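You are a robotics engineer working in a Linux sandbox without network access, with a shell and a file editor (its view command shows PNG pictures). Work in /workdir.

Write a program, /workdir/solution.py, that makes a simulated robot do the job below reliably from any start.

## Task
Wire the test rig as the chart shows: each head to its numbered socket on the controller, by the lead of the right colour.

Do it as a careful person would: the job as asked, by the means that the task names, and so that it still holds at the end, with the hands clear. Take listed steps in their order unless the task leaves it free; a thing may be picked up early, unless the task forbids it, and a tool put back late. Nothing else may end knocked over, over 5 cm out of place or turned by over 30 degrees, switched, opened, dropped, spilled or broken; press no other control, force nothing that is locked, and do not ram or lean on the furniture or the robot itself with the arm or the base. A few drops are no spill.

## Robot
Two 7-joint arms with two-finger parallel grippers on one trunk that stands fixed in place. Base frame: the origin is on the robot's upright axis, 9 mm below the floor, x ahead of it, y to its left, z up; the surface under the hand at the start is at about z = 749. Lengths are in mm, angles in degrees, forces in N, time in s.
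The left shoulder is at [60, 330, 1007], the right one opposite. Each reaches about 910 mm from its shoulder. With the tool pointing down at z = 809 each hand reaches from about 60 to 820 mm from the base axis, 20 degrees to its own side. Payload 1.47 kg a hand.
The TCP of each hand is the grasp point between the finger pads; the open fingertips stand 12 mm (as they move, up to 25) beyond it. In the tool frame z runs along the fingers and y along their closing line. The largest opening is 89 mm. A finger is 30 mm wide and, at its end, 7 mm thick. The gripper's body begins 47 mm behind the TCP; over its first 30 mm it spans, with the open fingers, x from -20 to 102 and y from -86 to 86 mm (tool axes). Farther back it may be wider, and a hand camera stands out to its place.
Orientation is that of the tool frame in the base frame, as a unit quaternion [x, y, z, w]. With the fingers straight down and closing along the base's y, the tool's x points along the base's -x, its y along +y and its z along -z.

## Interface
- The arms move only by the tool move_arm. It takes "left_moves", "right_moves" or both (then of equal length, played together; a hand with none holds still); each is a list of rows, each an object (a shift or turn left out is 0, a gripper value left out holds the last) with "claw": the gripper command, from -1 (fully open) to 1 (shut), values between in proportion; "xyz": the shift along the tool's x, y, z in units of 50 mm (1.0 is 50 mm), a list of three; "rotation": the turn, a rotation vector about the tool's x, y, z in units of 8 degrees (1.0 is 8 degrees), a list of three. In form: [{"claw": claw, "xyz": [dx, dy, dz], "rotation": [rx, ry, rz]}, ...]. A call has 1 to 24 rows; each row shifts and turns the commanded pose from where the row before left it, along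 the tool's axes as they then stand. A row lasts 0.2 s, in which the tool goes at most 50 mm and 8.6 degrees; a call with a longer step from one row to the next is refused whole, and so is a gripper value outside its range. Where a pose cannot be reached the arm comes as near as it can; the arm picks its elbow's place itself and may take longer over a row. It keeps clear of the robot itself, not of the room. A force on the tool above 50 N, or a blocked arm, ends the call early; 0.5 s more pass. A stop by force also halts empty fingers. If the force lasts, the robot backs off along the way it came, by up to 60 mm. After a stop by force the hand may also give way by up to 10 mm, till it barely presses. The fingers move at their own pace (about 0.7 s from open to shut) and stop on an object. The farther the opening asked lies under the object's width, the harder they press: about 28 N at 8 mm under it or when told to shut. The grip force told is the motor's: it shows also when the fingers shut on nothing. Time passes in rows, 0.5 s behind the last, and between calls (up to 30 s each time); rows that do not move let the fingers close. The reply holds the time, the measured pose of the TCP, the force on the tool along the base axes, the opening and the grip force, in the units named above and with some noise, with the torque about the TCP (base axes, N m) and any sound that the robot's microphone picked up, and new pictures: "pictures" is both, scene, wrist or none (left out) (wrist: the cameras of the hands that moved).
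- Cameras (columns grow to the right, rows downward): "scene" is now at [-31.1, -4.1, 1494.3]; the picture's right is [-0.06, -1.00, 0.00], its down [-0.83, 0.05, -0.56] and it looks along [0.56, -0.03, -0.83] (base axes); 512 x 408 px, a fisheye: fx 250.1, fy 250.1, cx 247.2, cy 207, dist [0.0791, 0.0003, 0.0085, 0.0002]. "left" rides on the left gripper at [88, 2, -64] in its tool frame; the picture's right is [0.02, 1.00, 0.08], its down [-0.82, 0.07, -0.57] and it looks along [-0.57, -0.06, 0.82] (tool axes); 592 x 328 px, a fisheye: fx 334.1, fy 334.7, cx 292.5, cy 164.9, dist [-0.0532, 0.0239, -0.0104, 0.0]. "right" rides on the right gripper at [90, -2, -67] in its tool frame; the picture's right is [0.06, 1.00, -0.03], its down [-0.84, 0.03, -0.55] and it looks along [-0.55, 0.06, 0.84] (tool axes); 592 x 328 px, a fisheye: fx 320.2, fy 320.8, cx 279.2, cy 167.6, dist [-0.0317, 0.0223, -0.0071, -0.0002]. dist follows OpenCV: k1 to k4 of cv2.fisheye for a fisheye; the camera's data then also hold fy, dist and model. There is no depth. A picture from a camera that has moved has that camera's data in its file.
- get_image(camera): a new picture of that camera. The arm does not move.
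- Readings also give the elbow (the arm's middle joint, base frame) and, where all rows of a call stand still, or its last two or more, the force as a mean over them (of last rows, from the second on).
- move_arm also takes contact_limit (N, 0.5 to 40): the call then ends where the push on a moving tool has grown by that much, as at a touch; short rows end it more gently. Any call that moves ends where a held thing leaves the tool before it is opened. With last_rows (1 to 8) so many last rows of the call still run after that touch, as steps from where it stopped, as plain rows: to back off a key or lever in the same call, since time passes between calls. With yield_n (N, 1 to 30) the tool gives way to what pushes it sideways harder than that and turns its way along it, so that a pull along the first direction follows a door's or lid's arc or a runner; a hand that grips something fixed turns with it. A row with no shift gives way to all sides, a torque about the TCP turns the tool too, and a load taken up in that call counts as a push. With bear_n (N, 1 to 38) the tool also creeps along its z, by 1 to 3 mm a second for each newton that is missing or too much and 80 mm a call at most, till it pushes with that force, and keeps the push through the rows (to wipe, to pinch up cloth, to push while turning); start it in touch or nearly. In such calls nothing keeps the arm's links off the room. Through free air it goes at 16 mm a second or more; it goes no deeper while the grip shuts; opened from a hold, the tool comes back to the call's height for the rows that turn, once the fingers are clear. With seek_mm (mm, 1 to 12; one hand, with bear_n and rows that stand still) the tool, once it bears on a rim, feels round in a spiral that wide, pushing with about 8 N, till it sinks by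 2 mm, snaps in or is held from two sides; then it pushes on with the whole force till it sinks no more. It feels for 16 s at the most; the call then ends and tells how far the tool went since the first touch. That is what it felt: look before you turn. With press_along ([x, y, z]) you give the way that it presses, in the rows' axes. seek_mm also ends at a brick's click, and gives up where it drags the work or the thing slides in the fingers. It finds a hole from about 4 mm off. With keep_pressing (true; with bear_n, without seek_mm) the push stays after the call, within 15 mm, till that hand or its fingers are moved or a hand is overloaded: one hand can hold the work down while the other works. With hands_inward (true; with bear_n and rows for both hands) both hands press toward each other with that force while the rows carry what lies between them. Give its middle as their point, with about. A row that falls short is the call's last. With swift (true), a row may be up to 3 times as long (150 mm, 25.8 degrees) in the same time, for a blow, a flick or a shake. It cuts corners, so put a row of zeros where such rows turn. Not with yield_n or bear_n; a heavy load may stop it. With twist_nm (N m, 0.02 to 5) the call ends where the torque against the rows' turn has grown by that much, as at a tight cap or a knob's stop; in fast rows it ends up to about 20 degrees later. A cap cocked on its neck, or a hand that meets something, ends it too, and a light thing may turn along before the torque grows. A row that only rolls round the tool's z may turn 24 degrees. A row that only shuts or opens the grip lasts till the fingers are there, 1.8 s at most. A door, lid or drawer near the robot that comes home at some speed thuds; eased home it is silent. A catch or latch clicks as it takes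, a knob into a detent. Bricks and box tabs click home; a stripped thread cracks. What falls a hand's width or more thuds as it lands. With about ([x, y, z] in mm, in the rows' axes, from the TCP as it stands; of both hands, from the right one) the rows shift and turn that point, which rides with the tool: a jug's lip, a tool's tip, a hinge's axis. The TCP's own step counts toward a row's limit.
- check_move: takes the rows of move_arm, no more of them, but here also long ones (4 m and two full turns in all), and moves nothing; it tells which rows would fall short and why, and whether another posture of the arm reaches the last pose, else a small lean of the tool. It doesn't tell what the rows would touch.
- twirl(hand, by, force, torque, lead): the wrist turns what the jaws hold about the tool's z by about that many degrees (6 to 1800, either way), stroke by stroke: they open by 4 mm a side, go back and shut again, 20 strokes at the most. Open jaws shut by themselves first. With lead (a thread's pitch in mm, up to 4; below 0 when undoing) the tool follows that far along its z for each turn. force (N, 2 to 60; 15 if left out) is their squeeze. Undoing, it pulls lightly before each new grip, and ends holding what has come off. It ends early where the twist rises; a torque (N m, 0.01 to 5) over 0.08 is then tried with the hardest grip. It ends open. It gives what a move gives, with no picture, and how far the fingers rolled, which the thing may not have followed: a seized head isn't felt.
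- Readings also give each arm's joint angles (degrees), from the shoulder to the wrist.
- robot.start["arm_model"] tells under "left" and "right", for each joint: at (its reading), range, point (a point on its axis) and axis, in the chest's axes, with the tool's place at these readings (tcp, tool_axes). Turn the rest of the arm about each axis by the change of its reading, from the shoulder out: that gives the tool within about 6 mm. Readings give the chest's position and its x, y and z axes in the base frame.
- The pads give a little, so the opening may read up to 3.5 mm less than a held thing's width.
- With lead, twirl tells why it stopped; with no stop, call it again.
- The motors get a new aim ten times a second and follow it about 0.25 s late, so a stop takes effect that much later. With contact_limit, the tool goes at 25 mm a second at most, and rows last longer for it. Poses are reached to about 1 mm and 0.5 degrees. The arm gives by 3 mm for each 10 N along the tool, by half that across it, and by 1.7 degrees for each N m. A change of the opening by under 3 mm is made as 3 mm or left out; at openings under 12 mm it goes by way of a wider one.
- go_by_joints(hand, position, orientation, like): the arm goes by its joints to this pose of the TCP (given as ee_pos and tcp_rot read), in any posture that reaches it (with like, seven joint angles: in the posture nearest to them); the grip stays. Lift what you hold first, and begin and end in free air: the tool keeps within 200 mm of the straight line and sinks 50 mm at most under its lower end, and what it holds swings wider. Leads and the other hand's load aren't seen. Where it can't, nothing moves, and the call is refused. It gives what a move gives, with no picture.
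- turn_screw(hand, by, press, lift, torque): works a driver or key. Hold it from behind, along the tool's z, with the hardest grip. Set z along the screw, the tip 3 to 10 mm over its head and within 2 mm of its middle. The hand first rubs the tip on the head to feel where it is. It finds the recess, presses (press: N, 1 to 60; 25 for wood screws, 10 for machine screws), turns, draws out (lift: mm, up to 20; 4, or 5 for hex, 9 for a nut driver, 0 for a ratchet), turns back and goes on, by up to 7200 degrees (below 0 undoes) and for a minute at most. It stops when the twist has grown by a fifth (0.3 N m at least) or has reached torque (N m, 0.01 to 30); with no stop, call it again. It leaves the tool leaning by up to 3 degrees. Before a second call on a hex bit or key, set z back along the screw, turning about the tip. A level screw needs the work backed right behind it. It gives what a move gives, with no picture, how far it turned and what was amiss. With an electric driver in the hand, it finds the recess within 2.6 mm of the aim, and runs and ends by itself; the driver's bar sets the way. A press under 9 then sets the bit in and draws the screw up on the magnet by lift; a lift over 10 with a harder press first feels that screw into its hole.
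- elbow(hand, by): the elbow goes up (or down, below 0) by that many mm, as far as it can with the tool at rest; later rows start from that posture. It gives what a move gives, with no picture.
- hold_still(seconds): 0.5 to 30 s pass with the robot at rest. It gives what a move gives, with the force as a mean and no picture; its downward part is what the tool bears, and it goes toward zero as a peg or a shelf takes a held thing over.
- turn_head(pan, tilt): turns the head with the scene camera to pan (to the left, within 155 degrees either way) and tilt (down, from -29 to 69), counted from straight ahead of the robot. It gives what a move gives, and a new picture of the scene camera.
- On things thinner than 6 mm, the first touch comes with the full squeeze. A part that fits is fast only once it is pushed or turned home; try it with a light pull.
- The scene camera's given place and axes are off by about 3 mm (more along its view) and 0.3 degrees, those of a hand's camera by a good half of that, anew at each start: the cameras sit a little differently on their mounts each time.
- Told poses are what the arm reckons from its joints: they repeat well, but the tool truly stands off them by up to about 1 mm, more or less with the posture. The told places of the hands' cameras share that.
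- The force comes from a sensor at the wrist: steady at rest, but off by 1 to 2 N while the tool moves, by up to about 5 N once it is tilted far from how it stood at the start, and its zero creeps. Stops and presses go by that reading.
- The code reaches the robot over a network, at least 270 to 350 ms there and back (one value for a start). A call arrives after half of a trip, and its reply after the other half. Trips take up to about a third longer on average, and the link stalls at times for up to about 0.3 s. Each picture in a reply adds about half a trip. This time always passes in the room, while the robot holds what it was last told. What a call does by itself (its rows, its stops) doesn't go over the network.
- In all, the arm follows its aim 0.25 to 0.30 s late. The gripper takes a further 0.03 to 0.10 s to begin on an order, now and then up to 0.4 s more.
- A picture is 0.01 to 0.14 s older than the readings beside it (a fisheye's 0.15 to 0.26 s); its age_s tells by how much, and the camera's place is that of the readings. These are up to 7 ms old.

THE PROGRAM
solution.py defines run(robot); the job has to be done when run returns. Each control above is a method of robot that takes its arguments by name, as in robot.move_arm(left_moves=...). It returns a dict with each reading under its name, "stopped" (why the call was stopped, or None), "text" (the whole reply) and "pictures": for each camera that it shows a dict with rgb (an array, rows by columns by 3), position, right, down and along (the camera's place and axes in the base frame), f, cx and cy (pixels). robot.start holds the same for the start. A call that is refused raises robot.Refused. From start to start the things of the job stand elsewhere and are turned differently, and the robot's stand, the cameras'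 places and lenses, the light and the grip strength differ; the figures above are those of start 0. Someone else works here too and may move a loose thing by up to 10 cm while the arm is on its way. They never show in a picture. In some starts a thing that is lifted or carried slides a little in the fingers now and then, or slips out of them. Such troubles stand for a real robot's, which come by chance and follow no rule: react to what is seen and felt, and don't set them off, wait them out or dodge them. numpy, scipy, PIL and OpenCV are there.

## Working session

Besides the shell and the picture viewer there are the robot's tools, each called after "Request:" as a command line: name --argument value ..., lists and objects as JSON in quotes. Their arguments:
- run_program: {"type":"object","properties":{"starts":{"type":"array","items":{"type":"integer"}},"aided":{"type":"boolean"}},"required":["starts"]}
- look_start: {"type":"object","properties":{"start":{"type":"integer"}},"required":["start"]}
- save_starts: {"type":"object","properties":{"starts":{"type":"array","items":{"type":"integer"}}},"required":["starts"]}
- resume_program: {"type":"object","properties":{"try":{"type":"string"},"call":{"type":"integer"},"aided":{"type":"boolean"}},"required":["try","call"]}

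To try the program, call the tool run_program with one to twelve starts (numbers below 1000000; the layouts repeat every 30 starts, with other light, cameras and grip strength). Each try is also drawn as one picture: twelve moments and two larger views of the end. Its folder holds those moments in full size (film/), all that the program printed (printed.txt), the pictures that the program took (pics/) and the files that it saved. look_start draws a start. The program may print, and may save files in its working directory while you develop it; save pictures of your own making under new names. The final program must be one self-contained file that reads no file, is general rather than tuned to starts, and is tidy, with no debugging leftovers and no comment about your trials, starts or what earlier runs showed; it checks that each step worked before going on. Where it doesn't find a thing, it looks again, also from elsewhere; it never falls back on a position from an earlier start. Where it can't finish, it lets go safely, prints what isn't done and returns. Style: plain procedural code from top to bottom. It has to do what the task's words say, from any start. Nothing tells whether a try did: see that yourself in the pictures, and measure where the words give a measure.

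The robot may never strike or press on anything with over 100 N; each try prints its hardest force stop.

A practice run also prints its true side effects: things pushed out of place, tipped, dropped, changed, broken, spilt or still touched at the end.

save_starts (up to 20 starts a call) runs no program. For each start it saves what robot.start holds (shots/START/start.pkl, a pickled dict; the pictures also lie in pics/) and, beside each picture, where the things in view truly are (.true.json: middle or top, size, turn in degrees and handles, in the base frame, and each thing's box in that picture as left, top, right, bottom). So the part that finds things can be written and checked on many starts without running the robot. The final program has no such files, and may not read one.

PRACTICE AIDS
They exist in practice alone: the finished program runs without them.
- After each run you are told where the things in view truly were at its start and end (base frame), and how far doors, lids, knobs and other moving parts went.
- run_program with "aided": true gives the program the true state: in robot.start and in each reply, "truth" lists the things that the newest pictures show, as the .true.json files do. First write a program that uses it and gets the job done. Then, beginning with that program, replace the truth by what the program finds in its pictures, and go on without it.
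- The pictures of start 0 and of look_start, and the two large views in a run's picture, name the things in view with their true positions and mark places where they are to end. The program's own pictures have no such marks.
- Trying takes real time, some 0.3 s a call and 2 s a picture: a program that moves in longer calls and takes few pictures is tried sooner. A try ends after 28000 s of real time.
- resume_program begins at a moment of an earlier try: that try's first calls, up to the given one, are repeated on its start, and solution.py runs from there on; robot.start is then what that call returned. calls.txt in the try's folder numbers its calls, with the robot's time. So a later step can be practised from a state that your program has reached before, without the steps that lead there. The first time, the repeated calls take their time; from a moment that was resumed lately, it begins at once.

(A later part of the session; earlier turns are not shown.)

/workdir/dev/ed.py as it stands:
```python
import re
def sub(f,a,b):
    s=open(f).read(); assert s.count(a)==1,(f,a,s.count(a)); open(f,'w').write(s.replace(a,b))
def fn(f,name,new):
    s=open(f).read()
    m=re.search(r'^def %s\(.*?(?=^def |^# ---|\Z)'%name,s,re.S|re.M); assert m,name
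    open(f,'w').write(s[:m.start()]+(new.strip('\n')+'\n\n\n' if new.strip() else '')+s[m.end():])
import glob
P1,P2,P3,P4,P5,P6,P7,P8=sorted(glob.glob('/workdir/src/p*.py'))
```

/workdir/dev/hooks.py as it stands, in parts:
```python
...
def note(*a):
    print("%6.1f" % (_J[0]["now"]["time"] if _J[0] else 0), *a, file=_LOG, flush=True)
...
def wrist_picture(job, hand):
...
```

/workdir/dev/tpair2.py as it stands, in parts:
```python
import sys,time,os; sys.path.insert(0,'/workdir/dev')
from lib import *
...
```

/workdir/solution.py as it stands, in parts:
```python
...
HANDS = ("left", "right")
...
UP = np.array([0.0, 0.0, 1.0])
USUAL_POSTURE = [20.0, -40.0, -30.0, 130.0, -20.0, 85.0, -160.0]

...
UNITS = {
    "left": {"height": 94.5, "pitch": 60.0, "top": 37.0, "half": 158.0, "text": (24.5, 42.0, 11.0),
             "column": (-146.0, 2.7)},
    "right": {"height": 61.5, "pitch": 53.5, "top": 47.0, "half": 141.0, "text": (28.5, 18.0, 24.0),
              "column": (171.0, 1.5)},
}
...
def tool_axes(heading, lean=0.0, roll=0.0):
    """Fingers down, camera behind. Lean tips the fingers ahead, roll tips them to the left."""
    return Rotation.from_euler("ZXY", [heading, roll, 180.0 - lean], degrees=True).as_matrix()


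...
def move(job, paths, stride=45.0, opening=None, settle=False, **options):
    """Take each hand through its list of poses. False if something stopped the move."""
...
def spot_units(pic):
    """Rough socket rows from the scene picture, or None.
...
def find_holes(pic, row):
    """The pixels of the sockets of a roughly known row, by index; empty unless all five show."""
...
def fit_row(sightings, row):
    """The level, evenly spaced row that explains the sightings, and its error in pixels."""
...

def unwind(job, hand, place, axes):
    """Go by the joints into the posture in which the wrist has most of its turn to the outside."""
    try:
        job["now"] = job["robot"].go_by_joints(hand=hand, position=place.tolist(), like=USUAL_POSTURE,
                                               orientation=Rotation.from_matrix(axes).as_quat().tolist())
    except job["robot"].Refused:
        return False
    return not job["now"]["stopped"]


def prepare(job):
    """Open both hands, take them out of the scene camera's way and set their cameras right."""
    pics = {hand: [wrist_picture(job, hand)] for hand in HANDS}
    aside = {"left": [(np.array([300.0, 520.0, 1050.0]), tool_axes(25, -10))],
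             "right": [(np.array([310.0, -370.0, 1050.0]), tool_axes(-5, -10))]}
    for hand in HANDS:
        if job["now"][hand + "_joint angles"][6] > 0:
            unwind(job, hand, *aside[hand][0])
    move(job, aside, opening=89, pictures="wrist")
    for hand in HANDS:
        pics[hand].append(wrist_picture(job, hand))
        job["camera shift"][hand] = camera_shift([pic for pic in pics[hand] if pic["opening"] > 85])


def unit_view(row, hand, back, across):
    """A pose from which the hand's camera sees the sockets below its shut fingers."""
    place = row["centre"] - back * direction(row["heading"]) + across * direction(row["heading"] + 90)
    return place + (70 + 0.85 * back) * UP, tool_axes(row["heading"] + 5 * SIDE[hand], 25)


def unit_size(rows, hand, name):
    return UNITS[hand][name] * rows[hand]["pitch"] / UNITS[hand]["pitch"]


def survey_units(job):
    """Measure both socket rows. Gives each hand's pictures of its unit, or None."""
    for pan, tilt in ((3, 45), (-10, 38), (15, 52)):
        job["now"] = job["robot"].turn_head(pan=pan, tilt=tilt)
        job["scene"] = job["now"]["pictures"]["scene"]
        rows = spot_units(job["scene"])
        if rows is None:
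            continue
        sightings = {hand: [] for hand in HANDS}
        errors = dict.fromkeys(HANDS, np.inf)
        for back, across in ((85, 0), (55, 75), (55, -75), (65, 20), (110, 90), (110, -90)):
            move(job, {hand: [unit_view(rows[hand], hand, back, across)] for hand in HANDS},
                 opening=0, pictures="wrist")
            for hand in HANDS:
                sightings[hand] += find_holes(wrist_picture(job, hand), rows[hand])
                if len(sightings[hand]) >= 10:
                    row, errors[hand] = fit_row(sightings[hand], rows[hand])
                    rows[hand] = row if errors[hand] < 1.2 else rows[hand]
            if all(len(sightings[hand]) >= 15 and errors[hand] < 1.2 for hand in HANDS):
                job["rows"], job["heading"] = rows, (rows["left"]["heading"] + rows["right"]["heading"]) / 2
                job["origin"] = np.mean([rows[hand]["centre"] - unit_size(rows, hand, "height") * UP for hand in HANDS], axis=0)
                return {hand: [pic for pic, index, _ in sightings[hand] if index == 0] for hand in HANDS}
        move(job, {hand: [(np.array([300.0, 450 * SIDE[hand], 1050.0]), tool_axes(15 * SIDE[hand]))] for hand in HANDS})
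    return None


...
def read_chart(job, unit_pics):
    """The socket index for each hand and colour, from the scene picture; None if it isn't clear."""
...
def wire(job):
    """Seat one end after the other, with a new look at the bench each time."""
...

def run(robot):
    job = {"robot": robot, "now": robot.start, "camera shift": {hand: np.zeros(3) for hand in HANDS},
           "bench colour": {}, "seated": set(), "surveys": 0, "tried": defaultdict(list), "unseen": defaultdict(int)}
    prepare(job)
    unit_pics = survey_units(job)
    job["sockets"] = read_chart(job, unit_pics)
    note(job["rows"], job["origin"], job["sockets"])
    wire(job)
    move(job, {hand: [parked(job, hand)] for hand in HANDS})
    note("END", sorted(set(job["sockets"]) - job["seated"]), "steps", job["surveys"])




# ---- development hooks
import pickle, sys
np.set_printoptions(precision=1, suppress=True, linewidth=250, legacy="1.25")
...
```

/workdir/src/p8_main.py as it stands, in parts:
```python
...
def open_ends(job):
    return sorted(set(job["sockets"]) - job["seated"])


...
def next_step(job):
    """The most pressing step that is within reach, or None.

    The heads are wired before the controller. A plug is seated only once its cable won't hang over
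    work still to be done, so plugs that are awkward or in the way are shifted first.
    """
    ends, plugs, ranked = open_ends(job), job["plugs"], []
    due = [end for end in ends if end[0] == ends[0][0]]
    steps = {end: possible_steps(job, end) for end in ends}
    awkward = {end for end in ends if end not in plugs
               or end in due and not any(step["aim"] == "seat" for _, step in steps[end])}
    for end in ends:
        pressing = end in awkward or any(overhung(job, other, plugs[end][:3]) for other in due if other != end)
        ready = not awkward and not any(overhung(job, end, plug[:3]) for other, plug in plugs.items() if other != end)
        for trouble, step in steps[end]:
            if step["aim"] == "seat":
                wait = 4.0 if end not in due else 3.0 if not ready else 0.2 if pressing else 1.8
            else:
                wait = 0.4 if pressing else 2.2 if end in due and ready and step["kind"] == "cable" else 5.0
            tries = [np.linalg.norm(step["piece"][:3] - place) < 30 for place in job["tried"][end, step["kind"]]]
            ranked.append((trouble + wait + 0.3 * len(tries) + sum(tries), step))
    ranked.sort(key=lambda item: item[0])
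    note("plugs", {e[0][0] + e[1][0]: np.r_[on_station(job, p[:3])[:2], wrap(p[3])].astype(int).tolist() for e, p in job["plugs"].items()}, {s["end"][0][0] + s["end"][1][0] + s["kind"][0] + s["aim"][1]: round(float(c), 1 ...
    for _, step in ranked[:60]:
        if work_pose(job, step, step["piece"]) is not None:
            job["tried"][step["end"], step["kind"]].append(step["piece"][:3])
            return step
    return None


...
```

```bash
cd /workdir && cat src/p5_room.py src/p6_leads.py
```

```text
# ---------------------------------------------------------------- what is in the way

def fixed_boxes(job):
    """The wall and the units, as low and high corners in the station's terms."""
    boxes = [([WALL - 3, -2000, -50], [WALL + 300, 2000, 480])]
    for hand in HANDS:
        depth, across, height = on_station(job, job["rows"][hand]["centre"])
        half, top = (unit_size(job["rows"], hand, name) for name in ("half", "top"))
        boxes.append(([depth - 1, across - half, -50], [WALL, across + half, height + top]))
        boxes.append(([depth - 1, across - 158, -50], [WALL, across + 158, 5]))
    return boxes


def seated_boxes(job):
    places = [on_station(job, socket_of(job, end)) for end in job["seated"]]
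    return [(place + [-42, -7, -7], place + [0, 7, 7]) for place in places]


def socket_of(job, end):
    """An end of a lead is named by the hand that serves it and by its colour."""
    return socket_place(job["rows"][end[0]], job["sockets"][end])


def clearance(job, points, boxes):
    local = on_station(job, points)
    return np.min([np.linalg.norm(local - np.clip(local, low, high), axis=-1) for low, high in boxes], axis=0)


def hand_outline(opening):
    """Points on the fingers, linkage, body, wrist and camera, in the tool's frame."""
    tip = opening / 2
    slices = [(25, -15, 15, tip + 7), (8, -15, 15, tip + 13), (-8, -15, 15, tip + 15), (-22, -15, 15, tip + 28),
              (-36, -15, 15, 52), (-48, -20, 37, 62), (-62, -20, 37, 62), (-77, -37, 37, 56),
              (-110, -40, 40, 56), (-150, -58, 58, 58), (-270, -58, 58, 58), (-48, 68, 112, 20), (-100, 68, 112, 20)]
    return np.array([(x, y, z) for z, back, front, half in slices
                     for x in np.linspace(back, front, 4) for y in np.linspace(-half, half, 8)])


def hand_room(job, place, axes, opening):
    """The least gap between a hand at this pose, or on its way down to it, and all that is fixed."""
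    points = place + hand_outline(opening) @ axes.T + np.arange(0, 100, 12)[:, None, None] * UP
    return clearance(job, points, fixed_boxes(job) + seated_boxes(job)).min()


def bench_grid(job, height, step):
    return top_grid(station_point(job, (WALL + FRONT) / 2, 0, height), job["heading"], 2 * ROOM + 80, WALL - FRONT, step)


def in_sight(job, pic, points):
    """Which points lie in the picture, hidden neither by a unit nor by the camera's own hand."""
    place, axes = pic["tool"]
    camera, rays = (pic["position"] - place) @ axes, (points - pic["position"]) @ axes
    seen = in_frame(pic, project(pic, points), 3)
    for x in (17.0, -17.0):
        crossing = camera + rays * (x - camera[0]) / np.minimum(rays[..., :1], -1e-6)
        seen &= (crossing[..., 2] > 27) | (np.abs(crossing[..., 1]) > pic["opening"] / 2 + 11 + (27 - crossing[..., 2]) * 0.8)
    rise = pic["position"] - points
    for height in (0, 6, 40, 80, 105, 130):
        seen &= clearance(job, points + rise * height / np.maximum(rise[..., 2:], 130), fixed_boxes(job)) > 1.5
    return seen


# ---------------------------------------------------------------- seeing the leads
# A plug or a piece of cable is given as x, y, z of its middle and the heading and rise of its axis.

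# Points on each kind of piece: along the axis, radius, and degrees round from the camera's side.
PIECE_POINTS = {
    "plug": {"body": [(s, 6.8, a) for s in (-13.5, -9, -3, 3, 8) for a in (-48, 0, 48)],
             "beside": [(s, r, a) for s, r in ((-18, 7), (-12, 9), (-3, 9), (6, 9), (19, 5.5)) for a in (-90, 90)],
             "boot": [(s, 3.5, a) for s in (-22.5, -20, -17.5) for a in (-35, 0, 35)],
             "tail": [(s, 2.5, 0) for s in (-27, -30)],
             "collar": [(12, 5.5, a) for a in (-48, 0, 48)]},
    "cable": {"body": [(s, 2.5, a) for s in range(-18, 19, 6) for a in (-50, 0, 50)],
              "beside": [(s, r, a) for s in range(-18, 19, 6) for r in (3.8, 6) for a in (-90, 90)]},
}


def ramp(values, low, high):
    return np.clip((values - low) / (high - low), 0, 1)


def lead_picture(job, hand):
    """A hand's picture, with maps of how much each pixel looks like each lead colour, or black."""
    pic = wrist_picture(job, hand)
    grid = bench_grid(job, 0, 6.0)
    seen = in_sight(job, pic, grid)
    if seen.sum() > 100:
        job["bench colour"][hand] = np.log(np.median(colours_at(pic, grid)[seen], axis=0) + 8)
    bench = job["bench colour"][hand]
    logs = np.log(ndimage.gaussian_filter(pic["rgb"].astype(np.float32), (0.6, 0.6, 0)) + 8)
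    r, g, b = np.moveaxis(logs, 2, 0)
    most, least = logs.max(axis=2), logs.min(axis=2)
    pic["maps"] = {"blue": ramp(np.exp(logs - bench) @ [-0.5, -0.5, 1.0], 0.14, 0.36),
                   "red": ramp(r - g - 0.3 * np.maximum(g - b, 0), 0.2, 0.6) * ramp(r - b, -0.15, 0.25),
                   "green": (ramp(g - b - 0.7 * (bench[1] - bench[2]), 0.14, 0.42)
                             * ramp(g - r - 0.5 * (bench[1] - bench[0]), 0.08, 0.3)),
                   "yellow": ramp(np.minimum(r, g) - b - np.abs(r - g), 0.1, 0.5),
                   "white": ramp(least - bench[1], 0.1, 0.5) * ramp(most - least, 0.5, 0.3),
                   "black": ramp(most - bench.max(), -0.5, -1.2)}
    return pic


def axis_of(piece):
    heading, rise = np.radians(piece[..., 3]), np.radians(piece[..., 4])
    return np.stack([np.cos(heading) * np.cos(rise), np.sin(heading) * np.cos(rise), np.sin(rise)], axis=-1)


def piece_at(centre, axis):
    return np.array([*centre, *np.degrees([np.arctan2(axis[1], axis[0]), np.arctan2(axis[2], np.hypot(*axis[:2]))])])


def boot_and_middle(plug):
    return plug[:3] + np.outer([-20, -2], axis_of(plug))


def piece_match(pic, kind, colour, pieces):
    """From 0 to 1: how well the picture bears out each of these pieces."""
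    centres, axes = pieces[:, None, :3], axis_of(pieces)[:, None]
    sides = np.cross(axes, pic["position"] - centres)
    sides /= np.linalg.norm(sides, axis=2, keepdims=True)
    share = {}
    for part, spots in PIECE_POINTS[kind].items():
        along, radius, angle = np.array(spots, float).T[..., None]
        outward = np.cos(np.radians(angle)) * np.cross(sides, axes) + np.sin(np.radians(angle)) * sides
        pixels = project(pic, centres + along * axes + radius * outward)
        share[part] = resample(pic["maps"]["black" if part == "boot" else colour], pixels).mean(axis=1)
        if part == "boot":
            covered = np.max([resample(pic["maps"][other], pixels) for other in COLOURS if other != colour], axis=0)
            share[part] = np.minimum(share[part] + 0.4 * covered.mean(axis=1), 1)
    match = share["body"] ** 2 * (1 - share["beside"]) ** 1.5
    if kind == "plug":
        match *= (0.15 + 0.85 * share["boot"]) * (0.8 + 0.2 * share["tail"])
        match *= 1 - (0.1 if colour == "white" else 0.4) * share["collar"]
    return match


def fit_piece(pics, kind, colour, piece, reach):
    """The best match within reach (along, across, up, heading, rise) of a first guess, and that piece."""
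    offsets = np.random.default_rng(0).uniform(-1, 1, (500, 5)) * reach
    offsets[:, :3] = offsets[:, :3] @ [axis_of(piece), direction(piece[3] + 90), UP]
    offsets[0] = 0
    for shrink in 0.6 ** np.arange(6):
        pieces = piece + offsets * shrink
        matches = np.prod([piece_match(pic, kind, colour, pieces) for pic in pics], axis=0) ** (1 / len(pics))
        piece = pieces[np.argsort(matches)[-1 if shrink > 0.5 else -8:]].mean(axis=0)
    return matches.max(), piece


def find_plugs(job, pic, colour):
    """The plugs of a colour that show in a picture, as (match, plug) and as if they lay on the bench."""
    grid = bench_grid(job, RADIUS["plug"], 1.5)
    thick = ndimage.gaussian_filter(resample(pic["maps"][colour], project(pic, grid)), 3.0)
    spots = grid[(thick > 0.42) & (thick == ndimage.maximum_filter(thick, 7)) & (thick < 0.995)]
    found = []
    for spot in spots[in_sight(job, pic, spots)]:
        plugs = np.array([[*(spot + shift * direction(heading)), heading, 0]
                          for heading in range(0, 360, 10) for shift in (-3, 0, 3, 6, 9)])
        matches = piece_match(pic, "plug", colour, plugs)
        if matches.max() > 0.1:
            match, plug = fit_piece([pic], "plug", colour, plugs[np.argmax(matches)], [4, 4, 0, 15, 0])
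            seated = [project(pic, boot_and_middle(seated_plug(job, end))) for end in job["seated"] if end[1] == colour]
            gaps = [np.linalg.norm(project(pic, boot_and_middle(plug)) - pixels, axis=1).min() for pixels in seated]
            if match > 0.2 and min(gaps, default=np.inf) > 12 and in_sight(job, pic, boot_and_middle(plug)).all():
                found.append((match, plug))
    return found


def seated_plug(job, end):
    heading = job["rows"][end[0]]["heading"]
    return np.array([*(socket_of(job, end) - COLLAR * direction(heading)), heading, 0])


def loose_plugs(job, pics):
    """The plug for each end that isn't seated, as far as the pictures together bear one out."""
    plugs = {}
    for colour in COLOURS:
        hands = [hand for hand in HANDS if (hand, colour) not in job["seated"]]
        finds = [find_plugs(job, pic, colour) for pic in pics if hands]
        ranked = []
        for match, plug in sum(finds, []):
            support = sum(max([m for m, other in found if np.linalg.norm((plug - other)[:3]) < 18], default=0) for found in finds)
            ranked += [(support + match, plug)] * int(support > 0.4)
        distinct = []
        for _, plug in sorted(ranked, key=lambda item: -item[0]):
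            if len(distinct) < len(hands) and all(np.linalg.norm((plug - other)[:3]) > 90 for other in distinct):
                distinct.append(plug)
        if len(distinct) == 1 and len(hands) == 2 and on_station(job, distinct[0][:3])[1] < 0:
            hands = ["right"]
        plugs.update({(hand, colour): plug for hand, plug in zip(hands, sorted(distinct, key=lambda plug: -plug[1]))})
    return plugs


def cable_points(job, pics, colour):
    """Points along a cable, each at the least height at which the other pictures bear it out."""
    grid = bench_grid(job, RADIUS["cable"], 1.5)
    heights = np.arange(0.0, 170.0, 2.0)
    points = [np.empty((0, 3))]
    for pic in pics:
        thick = ndimage.gaussian_filter(resample(pic["maps"][colour], project(pic, grid)), 1.7)
        spots = grid[(thick > 0.35) & (thick < 0.97) & (thick >= ndimage.rank_filter(thick, -3, 3))]
        spots = spots[in_sight(job, pic, spots)][::2, None]
        if len(spots) == 0:
            continue
        rays = spots + (pic["position"] - spots) * heights[:, None] / (pic["position"] - spots)[..., 2:]
        support = np.zeros(rays.shape[:2]) - heights / 300
        for other in pics:
            if other is not pic:
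                support += in_sight(job, other, rays) * (2 * resample(other["maps"][colour], project(other, rays)) - 0.9)
        points.append(rays[np.arange(len(rays)), support.argmax(axis=1)][support.max(axis=1) > 0.3])
    return np.concatenate(points)


def cable_pieces(points):
    """Short, fairly straight and level pieces of a cable."""
    pieces = []
    for point in points[np.unique(np.round(points / 8), axis=0, return_index=True)[1]]:
        near = points[np.linalg.norm(points - point, axis=1) < 20]
        if len(near) >= 12:
            _, spread, axes = np.linalg.svd((near - near.mean(axis=0)) / len(near) ** 0.5, full_matrices=False)
            if spread[0] > 9 and spread[1] < 3.5 and abs(axes[0, 2]) < 0.6:
                pieces.append(piece_at(near.mean(axis=0), axes[0]))
    return pieces


def survey_leads(job):
    """Find the loose plugs and the cables, from places that shift each time. False if a hand was stopped."""
    job["surveys"] += 1
    shift = (0, 45, -35)[job["surveys"] % 3]
    pics = []
    for depth, across, height, turn, lean in ((-110, 190 + shift, 260, 8, -15), (-240, 230 - shift, 330, 12, -6),
                                              (-150 + shift, 230 + shift, 350, 80, 0)):
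        views = {hand: [(station_point(job, depth, across * SIDE[hand], height), turned_out(job, hand, turn, lean))]
                 for hand in HANDS}
        if not move(job, views, opening=0, pictures="wrist"):
            return False
        pics += [lead_picture(job, hand) for hand in HANDS]
    job["plugs"] = loose_plugs(job, pics)
    job["cables"] = {colour: cable_points(job, pics, colour) for colour in COLOURS}
    for end in job["sockets"]:
        job["unseen"][end] = 0 if end in job["plugs"] or end in job["seated"] else job["unseen"][end] + 1
    return True


def other_leads(job, colour):
    """Points, a few mm apart, on the cables and loose plugs of all other colours."""
    points = [points for other, points in job["cables"].items() if other != colour]
    points += [top_grid(plug[:3], plug[3], 8, 48, 4.0).reshape(-1, 3) for end, plug in job["plugs"].items() if end[1] != colour]
    points = np.concatenate(points)
    return points[np.unique(np.round(points / [4, 4, 20]), axis=0, return_index=True)[1]]


def crowding(others, piece):
    """How much of the other leads is where the fingers come down on a piece: about 1 for one cable."""
    local = (others - piece[:3] + GRIP_BACK * axis_of(piece)) @ tool_axes(piece[3])
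    gaps = np.linalg.norm(np.maximum(np.abs(local[:, :2]) - [15, GRIP_GAP / 2 + 7], 0), axis=1)
    return min(np.sum(np.exp(-(gaps / 5) ** 2) * (local[:, 2] < 12)) / 15, 1.5)
```

```bash
cd /workdir && cat > /tmp/e.py <<'EOF'
import sys; sys.path.insert(0,'/workdir/dev')
from ed import *
fn(P3,'survey_units','''
def stand_aside(job, **options):
    """Take both hands out of the scene camera's way."""
    return move(job, {hand: [ASIDE[hand]] for hand in HANDS}, **options)


def scene_picture(job, pan, tilt):
    job["now"] = job["robot"].turn_head(pan=pan, tilt=tilt)
    job["scene"] = job["now"]["pictures"]["scene"]


def survey_units(job):
    """Measure both socket rows. Gives each hand's pictures of its unit, or None."""
    for pan, tilt in HEAD_VIEWS:
        scene_picture(job, pan, tilt)
        rows = spot_units(job["scene"])
        if rows is None:
            continue
        sightings = {hand: [] for hand in HANDS}
        errors = dict.fromkeys(HANDS, np.inf)
        for back, across in ((85, 0), (55, 75), (55, -75), (65, 20), (110, 90), (110, -90)):
            move(job, {hand: [unit_view(rows[hand], hand, back, across)] for hand in HANDS},
                 opening=0, pictures="wrist")
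            for hand in HANDS:
                sightings[hand] += find_holes(wrist_picture(job, hand), rows[hand])
                if len(sightings[hand]) >= 10:
                    row, errors[hand] = fit_row(sightings[hand], rows[hand])
                    rows[hand] = row if errors[hand] < 1.2 else rows[hand]
            if all(len(sightings[hand]) >= 15 and errors[hand] < 1.2 for hand in HANDS):
                job["rows"], job["heading"] = rows, (rows["left"]["heading"] + rows["right"]["heading"]) / 2
                job["origin"] = np.mean([rows[hand]["centre"] - unit_size(rows, hand, "height") * UP for hand in HANDS], axis=0)
                return {hand: [pic for pic, index, _ in sightings[hand] if index == 0] for hand in HANDS}
        stand_aside(job)
    return None
''')
sub(P3,'''    aside = {"left": [(np.array([300.0, 520.0, 1050.0]), tool_axes(25, -10))],
             "right": [(np.array([310.0, -370.0, 1050.0]), tool_axes(-5, -10))]}
''','')
sub(P3,'unwind(job, hand, *aside[hand][0])','unwind(job, hand, *aside(hand))')
sub(P3,'    move(job, aside, opening=89, pictures="wrist")','    stand_aside(job, opening=89, pictures="wrist")')
fn(P3,'stand_aside','')
sub(P3,'def unwind(job','''def aside(hand):
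    """A pose that is out of the scene camera's way."""
    place, heading = {"left": ([300.0, 520.0, 1050.0], 25), "right": ([310.0, -370.0, 1050.0], -5)}[hand]
    return np.array(place), tool_axes(heading, -10)


def stand_aside(job, **options):
    move(job, {hand: [aside(hand)] for hand in HANDS}, **options)


def unwind(job''')
s=open(P4).read()
s+='''def find_wiring(job, unit_pics):
    """Read the chart, looking anew and from other sides while it isn't clear. None if it stays so."""
    for pan, tilt in HEAD_VIEWS[1:] + ((3, 25), (0, 30)):
        sockets = read_chart(job, unit_pics)
        if sockets is not None:
            return sockets
        stand_aside(job)
        scene_picture(job, pan, tilt)
    return read_chart(job, unit_pics)


'''
open(P4,'w').write(s)
sub(P1,'USUAL_POSTURE = ','HEAD_VIEWS = ((3, 45), (-10, 38), (15, 52))\nUSUAL_POSTURE = ')
fn(P8,'run','''
def run(robot):
    job = {"robot": robot, "now": robot.start, "camera shift": {hand: np.zeros(3) for hand in HANDS},
           "bench colour": {}, "seated": set(), "surveys": 0, "tried": defaultdict(list), "unseen": defaultdict(int)}
    prepare(job)
    unit_pics = survey_units(job)
    job["sockets"] = unit_pics and find_wiring(job, unit_pics)
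    if job["sockets"] is None:
        print("Nothing is wired:", "the chart can't be read." if unit_pics else "the sockets can't be found.")
        return
    note(job["rows"], job["origin"], job["sockets"])
    wire(job)
    note("END", open_ends(job), "steps", job["surveys"])
    for hand, colour in open_ends(job):
        print(f"Not done: the {colour} lead is not plugged into {UNITS[hand]['name']}.")
''')
sub(P1,'"left": {"height": 94.5,','"left": {"name": "its head", "height": 94.5,')
sub(P1,'"right": {"height": 61.5,','"right": {"name": "the controller", "height": 61.5,')
sub(P8,'wait = 0.4 if pressing else 2.2','wait = 0.0 if end in awkward else 0.4 if pressing else 2.2')
EOF
python3 /tmp/e.py && cat > dev/lg.sh <<'EOF'
#!/bin/bash
# short log: lg.sh dir [all]  (plain successful steps are left out unless "all")
grep -E "STEP|grip|down|pushed|!|no grasp|no piece|stuck" $1/log.txt | sed -E "s/stopped in row ([0-9]+) \([a-z]* hand\): /r\1 /; s/it sank and bears again, or is held from two sides/sank/; s/the [a-z]* tool went since the first touch: //; s/the force on the tool changed by as much as was asked/F/; s/[()',]//g; s/ +/ /g; s/ held \[.*//; s/ do_step//; s/ lean .*//; s/\. / /g; s/\.\]/]/g; s/\[ /[/g; s/STEP //; s/left /l/; s/right /r/" | grep -v "heard: snap" | cut -c1-150 | awk '/crowd/{printf "\n%s",$0;next}{$1="";printf " |%s",$0}END{print ""}' | if [ -z "$2" ]; then grep -vE "crowd [0-9.]+ \| down [-0-9.]+ \| grip [0-9.]+ \| pushed [0-9]+ snap True \[[^|]*$"; else cat; fi
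EOF
cat src/p*.py dev/hooks.py > solution.py && python3 -c "
import ast;ast.parse(open('solution.py').read())" && python3 -m pyflakes solution.py 2>/dev/null | head
```

```text
(no output)
```

Request:
run_program --starts '[0,5,6,8,15,16,18,20,28,2]' --aided true

```text
start 0: the program ran to its end; ended at 1838 s after 662 calls; force stops 0; side effects: none; picture: runs/018_start0/film.png
truly, at the start (base frame, mm): blue lead middle [502.0, -119.0, 752.0]; blue plug middle [575.0, 196.0, 756.0], turned 166.0 degrees; blue plug middle [387.0, -391.0, 756.0], turned -70.0 degrees; red lead middle [408.0, 73.0, 752.0]; red plug middle [379.0, 374.0, 756.0], turned -132.0 degrees; red plug middle [335.0, -227.0, 756.0], turned 169.0 degrees; green lead middle [520.0, -33.0, 753.0]; green plug middle [574.0, 269.0, 756.0], turned 159.0 degrees; green plug middle [552.0, -353.0, 756.0], turned 0.0 degrees; yellow lead middle [494.0, -15.0, 753.0]; yellow plug middle [493.0, 271.0, 756.0], turned -62.0 degrees; yellow plug middle [526.0, -327.0, 756.0], turned -33.0 degrees; white lead middle [342.0, -52.0, 753.0]; white plug middle [330.0, 262.0, 756.0], turned -161.0 degrees; white plug middle [354.0, -370.0, 756.0], turned 3.0 degrees
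truly, at the end (base frame, mm): blue lead middle [474.0, 90.0, 783.0]; blue plug middle [577.0, 316.0, 842.0], turned -84.0 degrees; blue plug middle [560.0, -130.0, 809.0], turned -94.0 degrees; red lead middle [464.0, 3.0, 782.0]; red plug middle [575.0, 255.0, 842.0], turned 83.0 degrees; red plug middle [557.0, -238.0, 809.0], turned 87.0 degrees; green lead middle [438.0, -1.0, 778.0]; green plug middle [572.0, 195.0, 842.0], turned 89.0 degrees; green plug middle [563.0, -77.0, 809.0], turned 88.0 degrees; yellow lead middle [475.0, -26.0, 789.0]; yellow plug middle [570.0, 135.0, 842.0], turned -92.0 degrees; yellow plug middle [555.0, -292.0, 809.0], turned -92.0 degrees; white lead middle [417.0, -21.0, 783.0]; white plug middle [568.0, 74.0, 843.0], turned 91.0 degrees; white plug middle [559.0, -184.0, 809.0], turned -93.0 degrees; thumb nut middle [378.0, 692.0, 755.0], turned -137.0 degrees

start 5: the program ran to its end; ended at 3972 s after 1476 calls; force stops 0; side effects: pressed on tr chart with the arm or base; pressed on island with the arm or base; picture: runs/018_start5/film.png
truly, at the start (base frame, mm): blue lead middle [424.0, 133.0, 734.0]; blue plug middle [337.0, 445.0, 738.0], turned 13.0 degrees; blue plug middle [414.0, -184.0, 738.0], turned -24.0 degrees; red lead middle [248.0, 160.0, 734.0]; red plug middle [265.0, 470.0, 737.0], turned -24.0 degrees; red plug middle [277.0, -127.0, 738.0], turned -112.0 degrees; green lead middle [498.0, 43.0, 734.0]; green plug middle [494.0, 364.0, 737.0], turned -178.0 degrees; green plug middle [531.0, -233.0, 738.0], turned 61.0 degrees; yellow lead middle [338.0, 35.0, 734.0]; yellow plug middle [300.0, 355.0, 737.0], turned 3.0 degrees; yellow plug middle [373.0, -267.0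, 737.0], turned -133.0 degrees; white lead middle [446.0, 241.0, 734.0]; white plug middle [391.0, 555.0, 737.0], turned -7.0 degrees; white plug middle [502.0, -77.0, 737.0], turned -161.0 degrees; thumb nut middle [343.0, 758.0, 737.0], turned -54.0 degrees
truly, at the end (base frame, mm): blue lead middle [182.0, 319.0, 475.0]; blue plug middle [260.0, 336.0, 740.0], turned -76.0 degrees; red lead middle [327.0, 95.0, 750.0]; red plug middle [291.0, 305.0, 743.0], turned -43.0 degrees; red plug middle [521.0, -103.0, 788.0], turned -83.0 degrees; green lead middle [353.0, 47.0, 737.0]; green plug middle [236.0, 267.0, 741.0], turned -108.0 degrees; green plug middle [522.0, -199.0, 738.0], turned 40.0 degrees; yellow lead middle [344.0, 49.0, 748.0]; yellow plug middle [319.0, 271.0, 738.0], turned -42.0 degrees; yellow plug middle [523.0, -154.0, 788.0], turned 93.0 degrees; white lead middle [348.0, 162.0, 753.0]; white plug middle [279.0, 434.0, 738.0], turned 153.0 degrees; white plug middle [518.0, -52.0, 788.0], turned 79.0 degrees
Not done: the blue lead is not plugged into its head.
Not done: the green lead is not plugged into its head.
Not done: the red lead is not plugged into its head.
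Not done: the white lead is not plugged into its head.
Not done: the yellow lead is not plugged into its head.
Not done: the blue lead is not plugged into the controller.
Not done: the green lead is not plugged into the controller.

start 6: the program ran to its end; ended at 1654 s after 599 calls; force stops 0; side effects: none; picture: runs/018_start6/film.png
truly, at the start (base frame, mm): blue lead middle [400.0, 57.0, 736.0]; blue plug middle [436.0, 355.0, 740.0], turned -171.0 degrees; blue plug middle [424.0, -251.0, 740.0], turned -18.0 degrees; red lead middle [303.0, 78.0, 736.0]; red plug middle [362.0, 385.0, 740.0], turned 158.0 degrees; red plug middle [266.0, -240.0, 740.0], turned 171.0 degrees; green lead middle [532.0, 120.0, 736.0]; green plug middle [551.0, 419.0, 740.0], turned -8.0 degrees; green plug middle [478.0, -177.0, 740.0], turned -176.0 degrees; yellow lead middle [334.0, -40.0, 736.0]; yellow plug middle [372.0, 264.0, 740.0], turned 171.0 degrees; yellow plug middle [294.0, -349.0, 740.0], turned -7.0 degrees; white lead middle [523.0, 202.0, 737.0]; white plug middle [586.0, 513.0, 740.0], turned -165.0 degrees; white plug middle [515.0, -121.0, 740.0], turned 4.0 degrees
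truly, at the end (base frame, mm): blue lead middle [436.0, 160.0, 760.0]; blue plug middle [573.0, 387.0, 824.0], turned 75.0 degrees; blue plug middle [531.0, -56.0, 792.0], turned -99.0 degrees; red lead middle [441.0, 98.0, 764.0]; red plug middle [568.0, 329.0, 824.0], turned -56.0 degrees; red plug middle [522.0, -159.0, 792.0], turned -97.0 degrees; green lead middle [445.0, 188.0, 758.0]; green plug middle [562.0, 271.0, 825.0], turned 84.0 degrees; green plug middle [537.0, -4.0, 792.0], turned 95.0 degrees; yellow lead middle [415.0, 15.0, 761.0]; yellow plug middle [557.0, 212.0, 824.0], turned 86.0 degrees; yellow plug middle [518.0, -211.0, 792.0], turned 88.0 degrees; white lead middle [414.0, 62.0, 761.0]; white plug middle [551.0, 154.0, 824.0], turned -101.0 degrees; white plug middle [527.0, -108.0, 792.0], turned -95.0 degrees; thumb nut middle [447.0, 698.0, 740.0], turned -59.0 degrees

start 8: the program ran to its end; ended at 1517 s after 556 calls; force stops 0; side effects: none; picture: runs/018_start8/film.png
truly, at the start (base frame, mm): blue lead middle [548.0, -41.0, 738.0]; blue plug middle [478.0, 254.0, 740.0], turned -13.0 degrees; blue plug middle [603.0, -354.0, 739.0], turned -22.0 degrees; red lead middle [390.0, 17.0, 736.0]; red plug middle [398.0, 326.0, 739.0], turned -36.0 degrees; red plug middle [409.0, -302.0, 740.0], turned 4.0 degrees; green lead middle [528.0, 128.0, 738.0]; green plug middle [522.0, 457.0, 739.0], turned 0.0 degrees; green plug middle [582.0, -193.0, 740.0], turned -144.0 degrees; yellow lead middle [369.0, 24.0, 736.0]; yellow plug middle [459.0, 310.0, 739.0], turned 158.0 degrees; yellow plug middle [370.0, -277.0, 739.0], turned -149.0 degrees; white lead middle [532.0, 56.0, 737.0];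 white plug middle [559.0, 347.0, 739.0], turned -140.0 degrees; white plug middle [478.0, -240.0, 740.0], turned -78.0 degrees
truly, at the end (base frame, mm): blue lead middle [510.0, 156.0, 773.0]; blue plug middle [616.0, 406.0, 822.0], turned -94.0 degrees; blue plug middle [589.0, -36.0, 791.0], turned 86.0 degrees; red lead middle [494.0, 111.0, 762.0]; red plug middle [613.0, 349.0, 822.0], turned -88.0 degrees; red plug middle [583.0, -139.0, 790.0], turned -97.0 degrees; green lead middle [541.0, 108.0, 773.0]; green plug middle [609.0, 291.0, 822.0], turned -84.0 degrees; green plug middle [592.0, 15.0, 791.0], turned -93.0 degrees; yellow lead middle [471.0, 34.0, 757.0]; yellow plug middle [606.0, 234.0, 822.0], turned 79.0 degrees; yellow plug middle [579.0, -190.0, 790.0], turned -103.0 degrees; white lead middle [476.0, 100.0, 764.0]; white plug middle [602.0, 176.0, 822.0], turned 86.0 degrees; white plug middle [586.0, -88.0, 792.0], turned -82.0 degrees; thumb nut middle [450.0, 732.0, 740.0], turned -65.0 degrees

start 15: the program ran to its end; ended at 1666 s after 611 calls; force stops 0; side effects: none; picture: runs/018_start15/film.png
truly, at the start (base frame, mm): blue lead middle [377.0, 78.0, 743.0]; blue plug middle [409.0, 393.0, 745.0], turned 177.0 degrees; blue plug middle [383.0, -209.0, 745.0], turned 18.0 degrees; red lead middle [300.0, 190.0, 741.0]; red plug middle [279.0, 489.0, 745.0], turned -26.0 degrees; red plug middle [298.0, -100.0, 745.0], turned -153.0 degrees; green lead middle [459.0, 127.0, 741.0]; green plug middle [458.0, 407.0, 745.0], turned -140.0 degrees; green plug middle [552.0, -149.0, 745.0], turned 14.0 degrees; yellow lead middle [393.0, 162.0, 743.0]; yellow plug middle [348.0, 459.0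, 745.0], turned -129.0 degrees; yellow plug middle [472.0, -149.0, 745.0], turned -170.0 degrees; white lead middle [405.0, 211.0, 742.0]; white plug middle [399.0, 540.0, 745.0], turned 1.0 degrees; white plug middle [408.0, -117.0, 745.0], turned 179.0 degrees
truly, at the end (base frame, mm): blue lead middle [411.0, 267.0, 766.0]; blue plug middle [493.0, 519.0, 831.0], turned 89.0 degrees; blue plug middle [526.0, 74.0, 798.0], turned 96.0 degrees; red lead middle [410.0, 210.0, 771.0]; red plug middle [497.0, 459.0, 831.0], turned -45.0 degrees; red plug middle [534.0, -33.0, 798.0], turned -95.0 degrees; green lead middle [374.0, 210.0, 772.0]; green plug middle [502.0, 399.0, 831.0], turned -83.0 degrees; green plug middle [522.0, 127.0, 798.0], turned 98.0 degrees; yellow lead middle [424.0, 105.0, 765.0]; yellow plug middle [506.0, 339.0, 831.0], turned 88.0 degrees; yellow plug middle [538.0, -86.0, 798.0], turned -86.0 degrees; white lead middle [399.0, 125.0, 770.0]; white plug middle [511.0, 279.0, 831.0], turned -42.0 degrees; white plug middle [530.0, 20.0, 798.0], turned -86.0 degrees; thumb nut middle [292.0, 823.0, 744.0], turned -85.0 degrees

start 16: the program ran to its end; ended at 1675 s after 579 calls; force stops 0; side effects: none; picture: runs/018_start16/film.png
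truly, at the start (base frame, mm): blue lead middle [606.0, -14.0, 747.0]; blue plug middle [655.0, 305.0, 751.0], turned 169.0 degrees; blue plug middle [610.0, -335.0, 751.0], turned 11.0 degrees; red lead middle [444.0, 10.0, 744.0]; red plug middle [464.0, 306.0, 751.0], turned -12.0 degrees; red plug middle [473.0, -290.0, 751.0], turned 160.0 degrees; green lead middle [675.0, 169.0, 747.0]; green plug middle [703.0, 486.0, 751.0], turned 169.0 degrees; green plug middle [663.0, -145.0, 751.0], turned 12.0 degrees; yellow lead middle [526.0, 1.0, 748.0]; yellow plug middle [497.0, 279.0, 752.0], turned 178.0 degrees; yellow plug middle [579.0, -276.0, 751.0], turned 175.0 degrees; white lead middle [567.0, 163.0, 748.0]; white plug middle [559.0, 475.0, 751.0], turned -170.0 degrees; white plug middle [541.0, -134.0, 751.0], turned 5.0 degrees
truly, at the end (base frame, mm): blue lead middle [616.0, 171.0, 793.0]; blue plug middle [731.0, 417.0, 839.0], turned -90.0 degrees; blue plug middle [711.0, -30.0, 806.0], turned 88.0 degrees; red lead middle [609.0, 118.0, 784.0]; red plug middle [729.0, 356.0, 839.0], turned -90.0 degrees; red plug middle [707.0, -138.0, 806.0], turned -94.0 degrees; green lead middle [574.0, 186.0, 772.0]; green plug middle [726.0, 296.0, 839.0], turned -93.0 degrees; green plug middle [714.0, 24.0, 805.0], turned -97.0 degrees; yellow lead middle [593.0, 34.0, 780.0]; yellow plug middle [723.0, 235.0, 839.0], turned -93.0 degrees; yellow plug middle [704.0, -192.0, 805.0], turned -90.0 degrees; white lead middle [591.0, 96.0, 773.0]; white plug middle [720.0, 174.0, 839.0], turned 84.0 degrees; white plug middle [709.0, -84.0, 805.0], turned 96.0 degrees; cold cap middle [677.0, 710.0, 752.0], turned -37.0 degrees

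start 18: the program ran to its end; ended at 2688 s after 958 calls; force stops 0; side effects: none; picture: runs/018_start18/film.png
truly, at the start (base frame, mm): blue lead middle [475.0, -20.0, 737.0]; blue plug middle [458.0, 278.0, 741.0], turned -153.0 degrees; blue plug middle [459.0, -333.0, 741.0], turned 172.0 degrees; red lead middle [374.0, 6.0, 737.0]; red plug middle [357.0, 335.0, 741.0], turned 3.0 degrees; red plug middle [383.0, -323.0, 741.0], turned -175.0 degrees; green lead middle [462.0, 57.0, 738.0]; green plug middle [419.0, 383.0, 741.0], turned -173.0 degrees; green plug middle [501.0, -269.0, 741.0], turned 5.0 degrees; yellow lead middle [311.0, 29.0, 738.0]; yellow plug middle [303.0, 328.0, 741.0], turned -142.0 degrees; yellow plug middle [303.0, -267.0, 741.0], turned -34.0 degrees; white lead middle [436.0, 185.0, 782.0]; white plug middle [331.0, 423.0, 741.0], turned -177.0 degrees; white plug middle [594.0, 153.0, 764.0], turned 157.0 degrees
truly, at the end (base frame, mm): blue lead middle [396.0, 142.0, 764.0]; blue plug middle [483.0, 384.0, 827.0], turned 94.0 degrees; blue plug middle [517.0, -61.0, 793.0], turned -96.0 degrees; red lead middle [406.0, 69.0, 767.0]; red plug middle [487.0, 324.0, 827.0], turned 83.0 degrees; red plug middle [526.0, -167.0, 794.0], turned -86.0 degrees; green lead middle [388.0, 92.0, 764.0]; green plug middle [492.0, 265.0, 827.0], turned 54.0 degrees; green plug middle [513.0, -8.0, 795.0], turned -84.0 degrees; yellow lead middle [400.0, 3.0, 762.0]; yellow plug middle [497.0, 205.0, 827.0], turned -77.0 degrees; yellow plug middle [530.0, -220.0, 794.0], turned -87.0 degrees; white lead middle [353.0, 11.0, 773.0]; white plug middle [500.0, 144.0, 827.0], turned -83.0 degrees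; white plug middle [522.0, -114.0, 794.0], turned -86.0 degrees; cold cap middle [395.0, 679.0, 741.0], turned -92.0 degrees

start 20: the program ran to its end; ended at 2284 s after 1131 calls; force stops 0; side effects: none; picture: runs/018_start20/film.png
truly, at the start (base frame, mm): blue lead middle [563.0, 137.0, 740.0]; blue plug middle [566.0, 439.0, 742.0], turned 6.0 degrees; blue plug middle [549.0, -151.0, 742.0], turned 27.0 degrees; red lead middle [430.0, -11.0, 739.0]; red plug middle [354.0, 274.0, 742.0], turned -14.0 degrees; red plug middle [409.0, -309.0, 742.0], turned 172.0 degrees; green lead middle [558.0, -38.0, 739.0]; green plug middle [520.0, 268.0, 742.0], turned -13.0 degrees; green plug middle [630.0, -313.0, 742.0], turned -110.0 degrees; yellow lead middle [542.0, 2.0, 739.0]; yellow plug middle [577.0, 281.0, 742.0], turned -159.0 degrees; yellow plug middle [504.0, -298.0, 742.0], turned 32.0 degrees; white lead middle [528.0, 97.0, 741.0]; white plug middle [539.0, 403.0, 742.0], turned -176.0 degrees; white plug middle [345.0, -74.0, 742.0], turned -94.0 degrees
truly, at the end (base frame, mm): blue lead middle [531.0, 141.0, 768.0]; blue plug middle [617.0, 377.0, 825.0], turned -92.0 degrees; blue plug middle [636.0, -67.0, 793.0], turned 92.0 degrees; red lead middle [529.0, 76.0, 764.0]; red plug middle [619.0, 320.0, 824.0], turned -80.0 degrees; red plug middle [641.0, -168.0, 793.0], turned -89.0 degrees; green lead middle [525.0, 123.0, 766.0]; green plug middle [622.0, 263.0, 824.0], turned -80.0 degrees; green plug middle [634.0, -16.0, 793.0], turned -90.0 degrees; yellow lead middle [458.0, 325.0, 776.0]; yellow plug middle [624.0, 205.0, 826.0], turned -90.0 degrees; white lead middle [523.0, -38.0,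 763.0]; white plug middle [627.0, 148.0, 824.0], turned 90.0 degrees; white plug middle [639.0, -117.0, 793.0], turned 93.0 degrees; thumb nut middle [487.0, 690.0, 743.0], turned -136.0 degrees; cold cap middle [502.0, 744.0, 743.0], turned -96.0 degrees
Not done: the yellow lead is not plugged into the controller.

start 28: the program ran to its end; ended at 1792 s after 630 calls; force stops 0; side effects: none; picture: runs/018_start28/film.png
truly, at the start (base frame, mm): blue lead middle [549.0, -111.0, 734.0]; blue plug middle [525.0, 205.0, 738.0], turned -8.0 degrees; blue plug middle [544.0, -410.0, 738.0], turned -44.0 degrees; red lead middle [384.0, 74.0, 734.0]; red plug middle [377.0, 373.0, 738.0], turned 18.0 degrees; red plug middle [332.0, -220.0, 738.0], turned -7.0 degrees; green lead middle [512.0, -28.0, 734.0]; green plug middle [578.0, 272.0, 738.0], turned -177.0 degrees; green plug middle [528.0, -335.0, 738.0], turned -148.0 degrees; yellow lead middle [439.0, -137.0, 734.0]; yellow plug middle [429.0, 187.0, 738.0], turned -17.0 degrees; yellow plug middle [468.0, -460.0, 738.0], turned -162.0 degrees; white lead middle [470.0, 22.0, 734.0]; white plug middle [492.0, 350.0, 738.0], turned 176.0 degrees; white plug middle [449.0, -306.0, 738.0], turned -4.0 degrees
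truly, at the end (base frame, mm): blue lead middle [487.0, 86.0, 760.0]; blue plug middle [601.0, 318.0, 826.0], turned 77.0 degrees; blue plug middle [586.0, -130.0, 792.0], turned -95.0 degrees; red lead middle [487.0, 10.0, 767.0]; red plug middle [599.0, 257.0, 826.0], turned -82.0 degrees; red plug middle [583.0, -239.0, 792.0], turned -102.0 degrees; green lead middle [483.0, -10.0, 765.0]; green plug middle [596.0, 195.0, 826.0], turned 86.0 degrees; green plug middle [588.0, -75.0, 792.0], turned -91.0 degrees; yellow lead middle [483.0, -76.0, 763.0]; yellow plug middle [595.0, 134.0, 826.0], turned -88.0 degrees; yellow plug middle [581.0, -294.0, 792.0], turned -91.0 degrees; white lead middle [471.0, -21.0, 762.0]; white plug middle [593.0, 72.0, 826.0], turned -86.0 degrees; white plug middle [585.0, -184.0, 793.0], turned -92.0 degrees; cold cap middle [507.0, 657.0, 737.0], turned -60.0 degrees

start 2: the program ran to its end; ended at 1435 s after 509 calls; force stops 0; side effects: none; picture: runs/018_start2/film.png
truly, at the start (base frame, mm): blue lead middle [337.0, -36.0, 748.0]; blue plug middle [407.0, 260.0, 751.0], turned -11.0 degrees; blue plug middle [301.0, -335.0, 751.0], turned 152.0 degrees; red lead middle [294.0, 10.0, 747.0]; red plug middle [227.0, 319.0, 751.0], turned 22.0 degrees; red plug middle [279.0, -294.0, 751.0], turned -46.0 degrees; green lead middle [482.0, -42.0, 748.0]; green plug middle [447.0, 267.0, 751.0], turned -139.0 degrees; green plug middle [513.0, -347.0, 751.0], turned -38.0 degrees; yellow lead middle [377.0, -14.0, 748.0]; yellow plug middle [333.0, 281.0, 751.0], turned -13.0 degrees; yellow plug middle [478.0, -303.0, 751.0], turned -137.0 degrees; white lead middle [391.0, 25.0,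 749.0]; white plug middle [370.0, 354.0, 751.0], turned -177.0 degrees; white plug middle [400.0, -304.0, 751.0], turned 2.0 degrees
truly, at the end (base frame, mm): blue lead middle [397.0, 129.0, 778.0]; blue plug middle [498.0, 375.0, 839.0], turned 89.0 degrees; blue plug middle [515.0, -73.0, 806.0], turned -88.0 degrees; red lead middle [406.0, 55.0, 782.0]; red plug middle [500.0, 313.0, 839.0], turned -49.0 degrees; red plug middle [519.0, -182.0, 806.0], turned -88.0 degrees; green lead middle [400.0, 106.0, 774.0]; green plug middle [503.0, 253.0, 840.0], turned 90.0 degrees; green plug middle [513.0, -18.0, 806.0], turned 94.0 degrees; yellow lead middle [406.0, -24.0, 774.0]; yellow plug middle [505.0, 191.0, 840.0], turned -83.0 degrees; yellow plug middle [521.0, -237.0, 806.0], turned -88.0 degrees; white lead middle [366.0, 17.0, 773.0]; white plug middle [508.0, 129.0, 840.0], turned -85.0 degrees; white plug middle [517.0, -127.0, 806.0], turned -94.0 degrees; cold cap middle [390.0, 685.0, 751.0], turned -142.0 degrees
```

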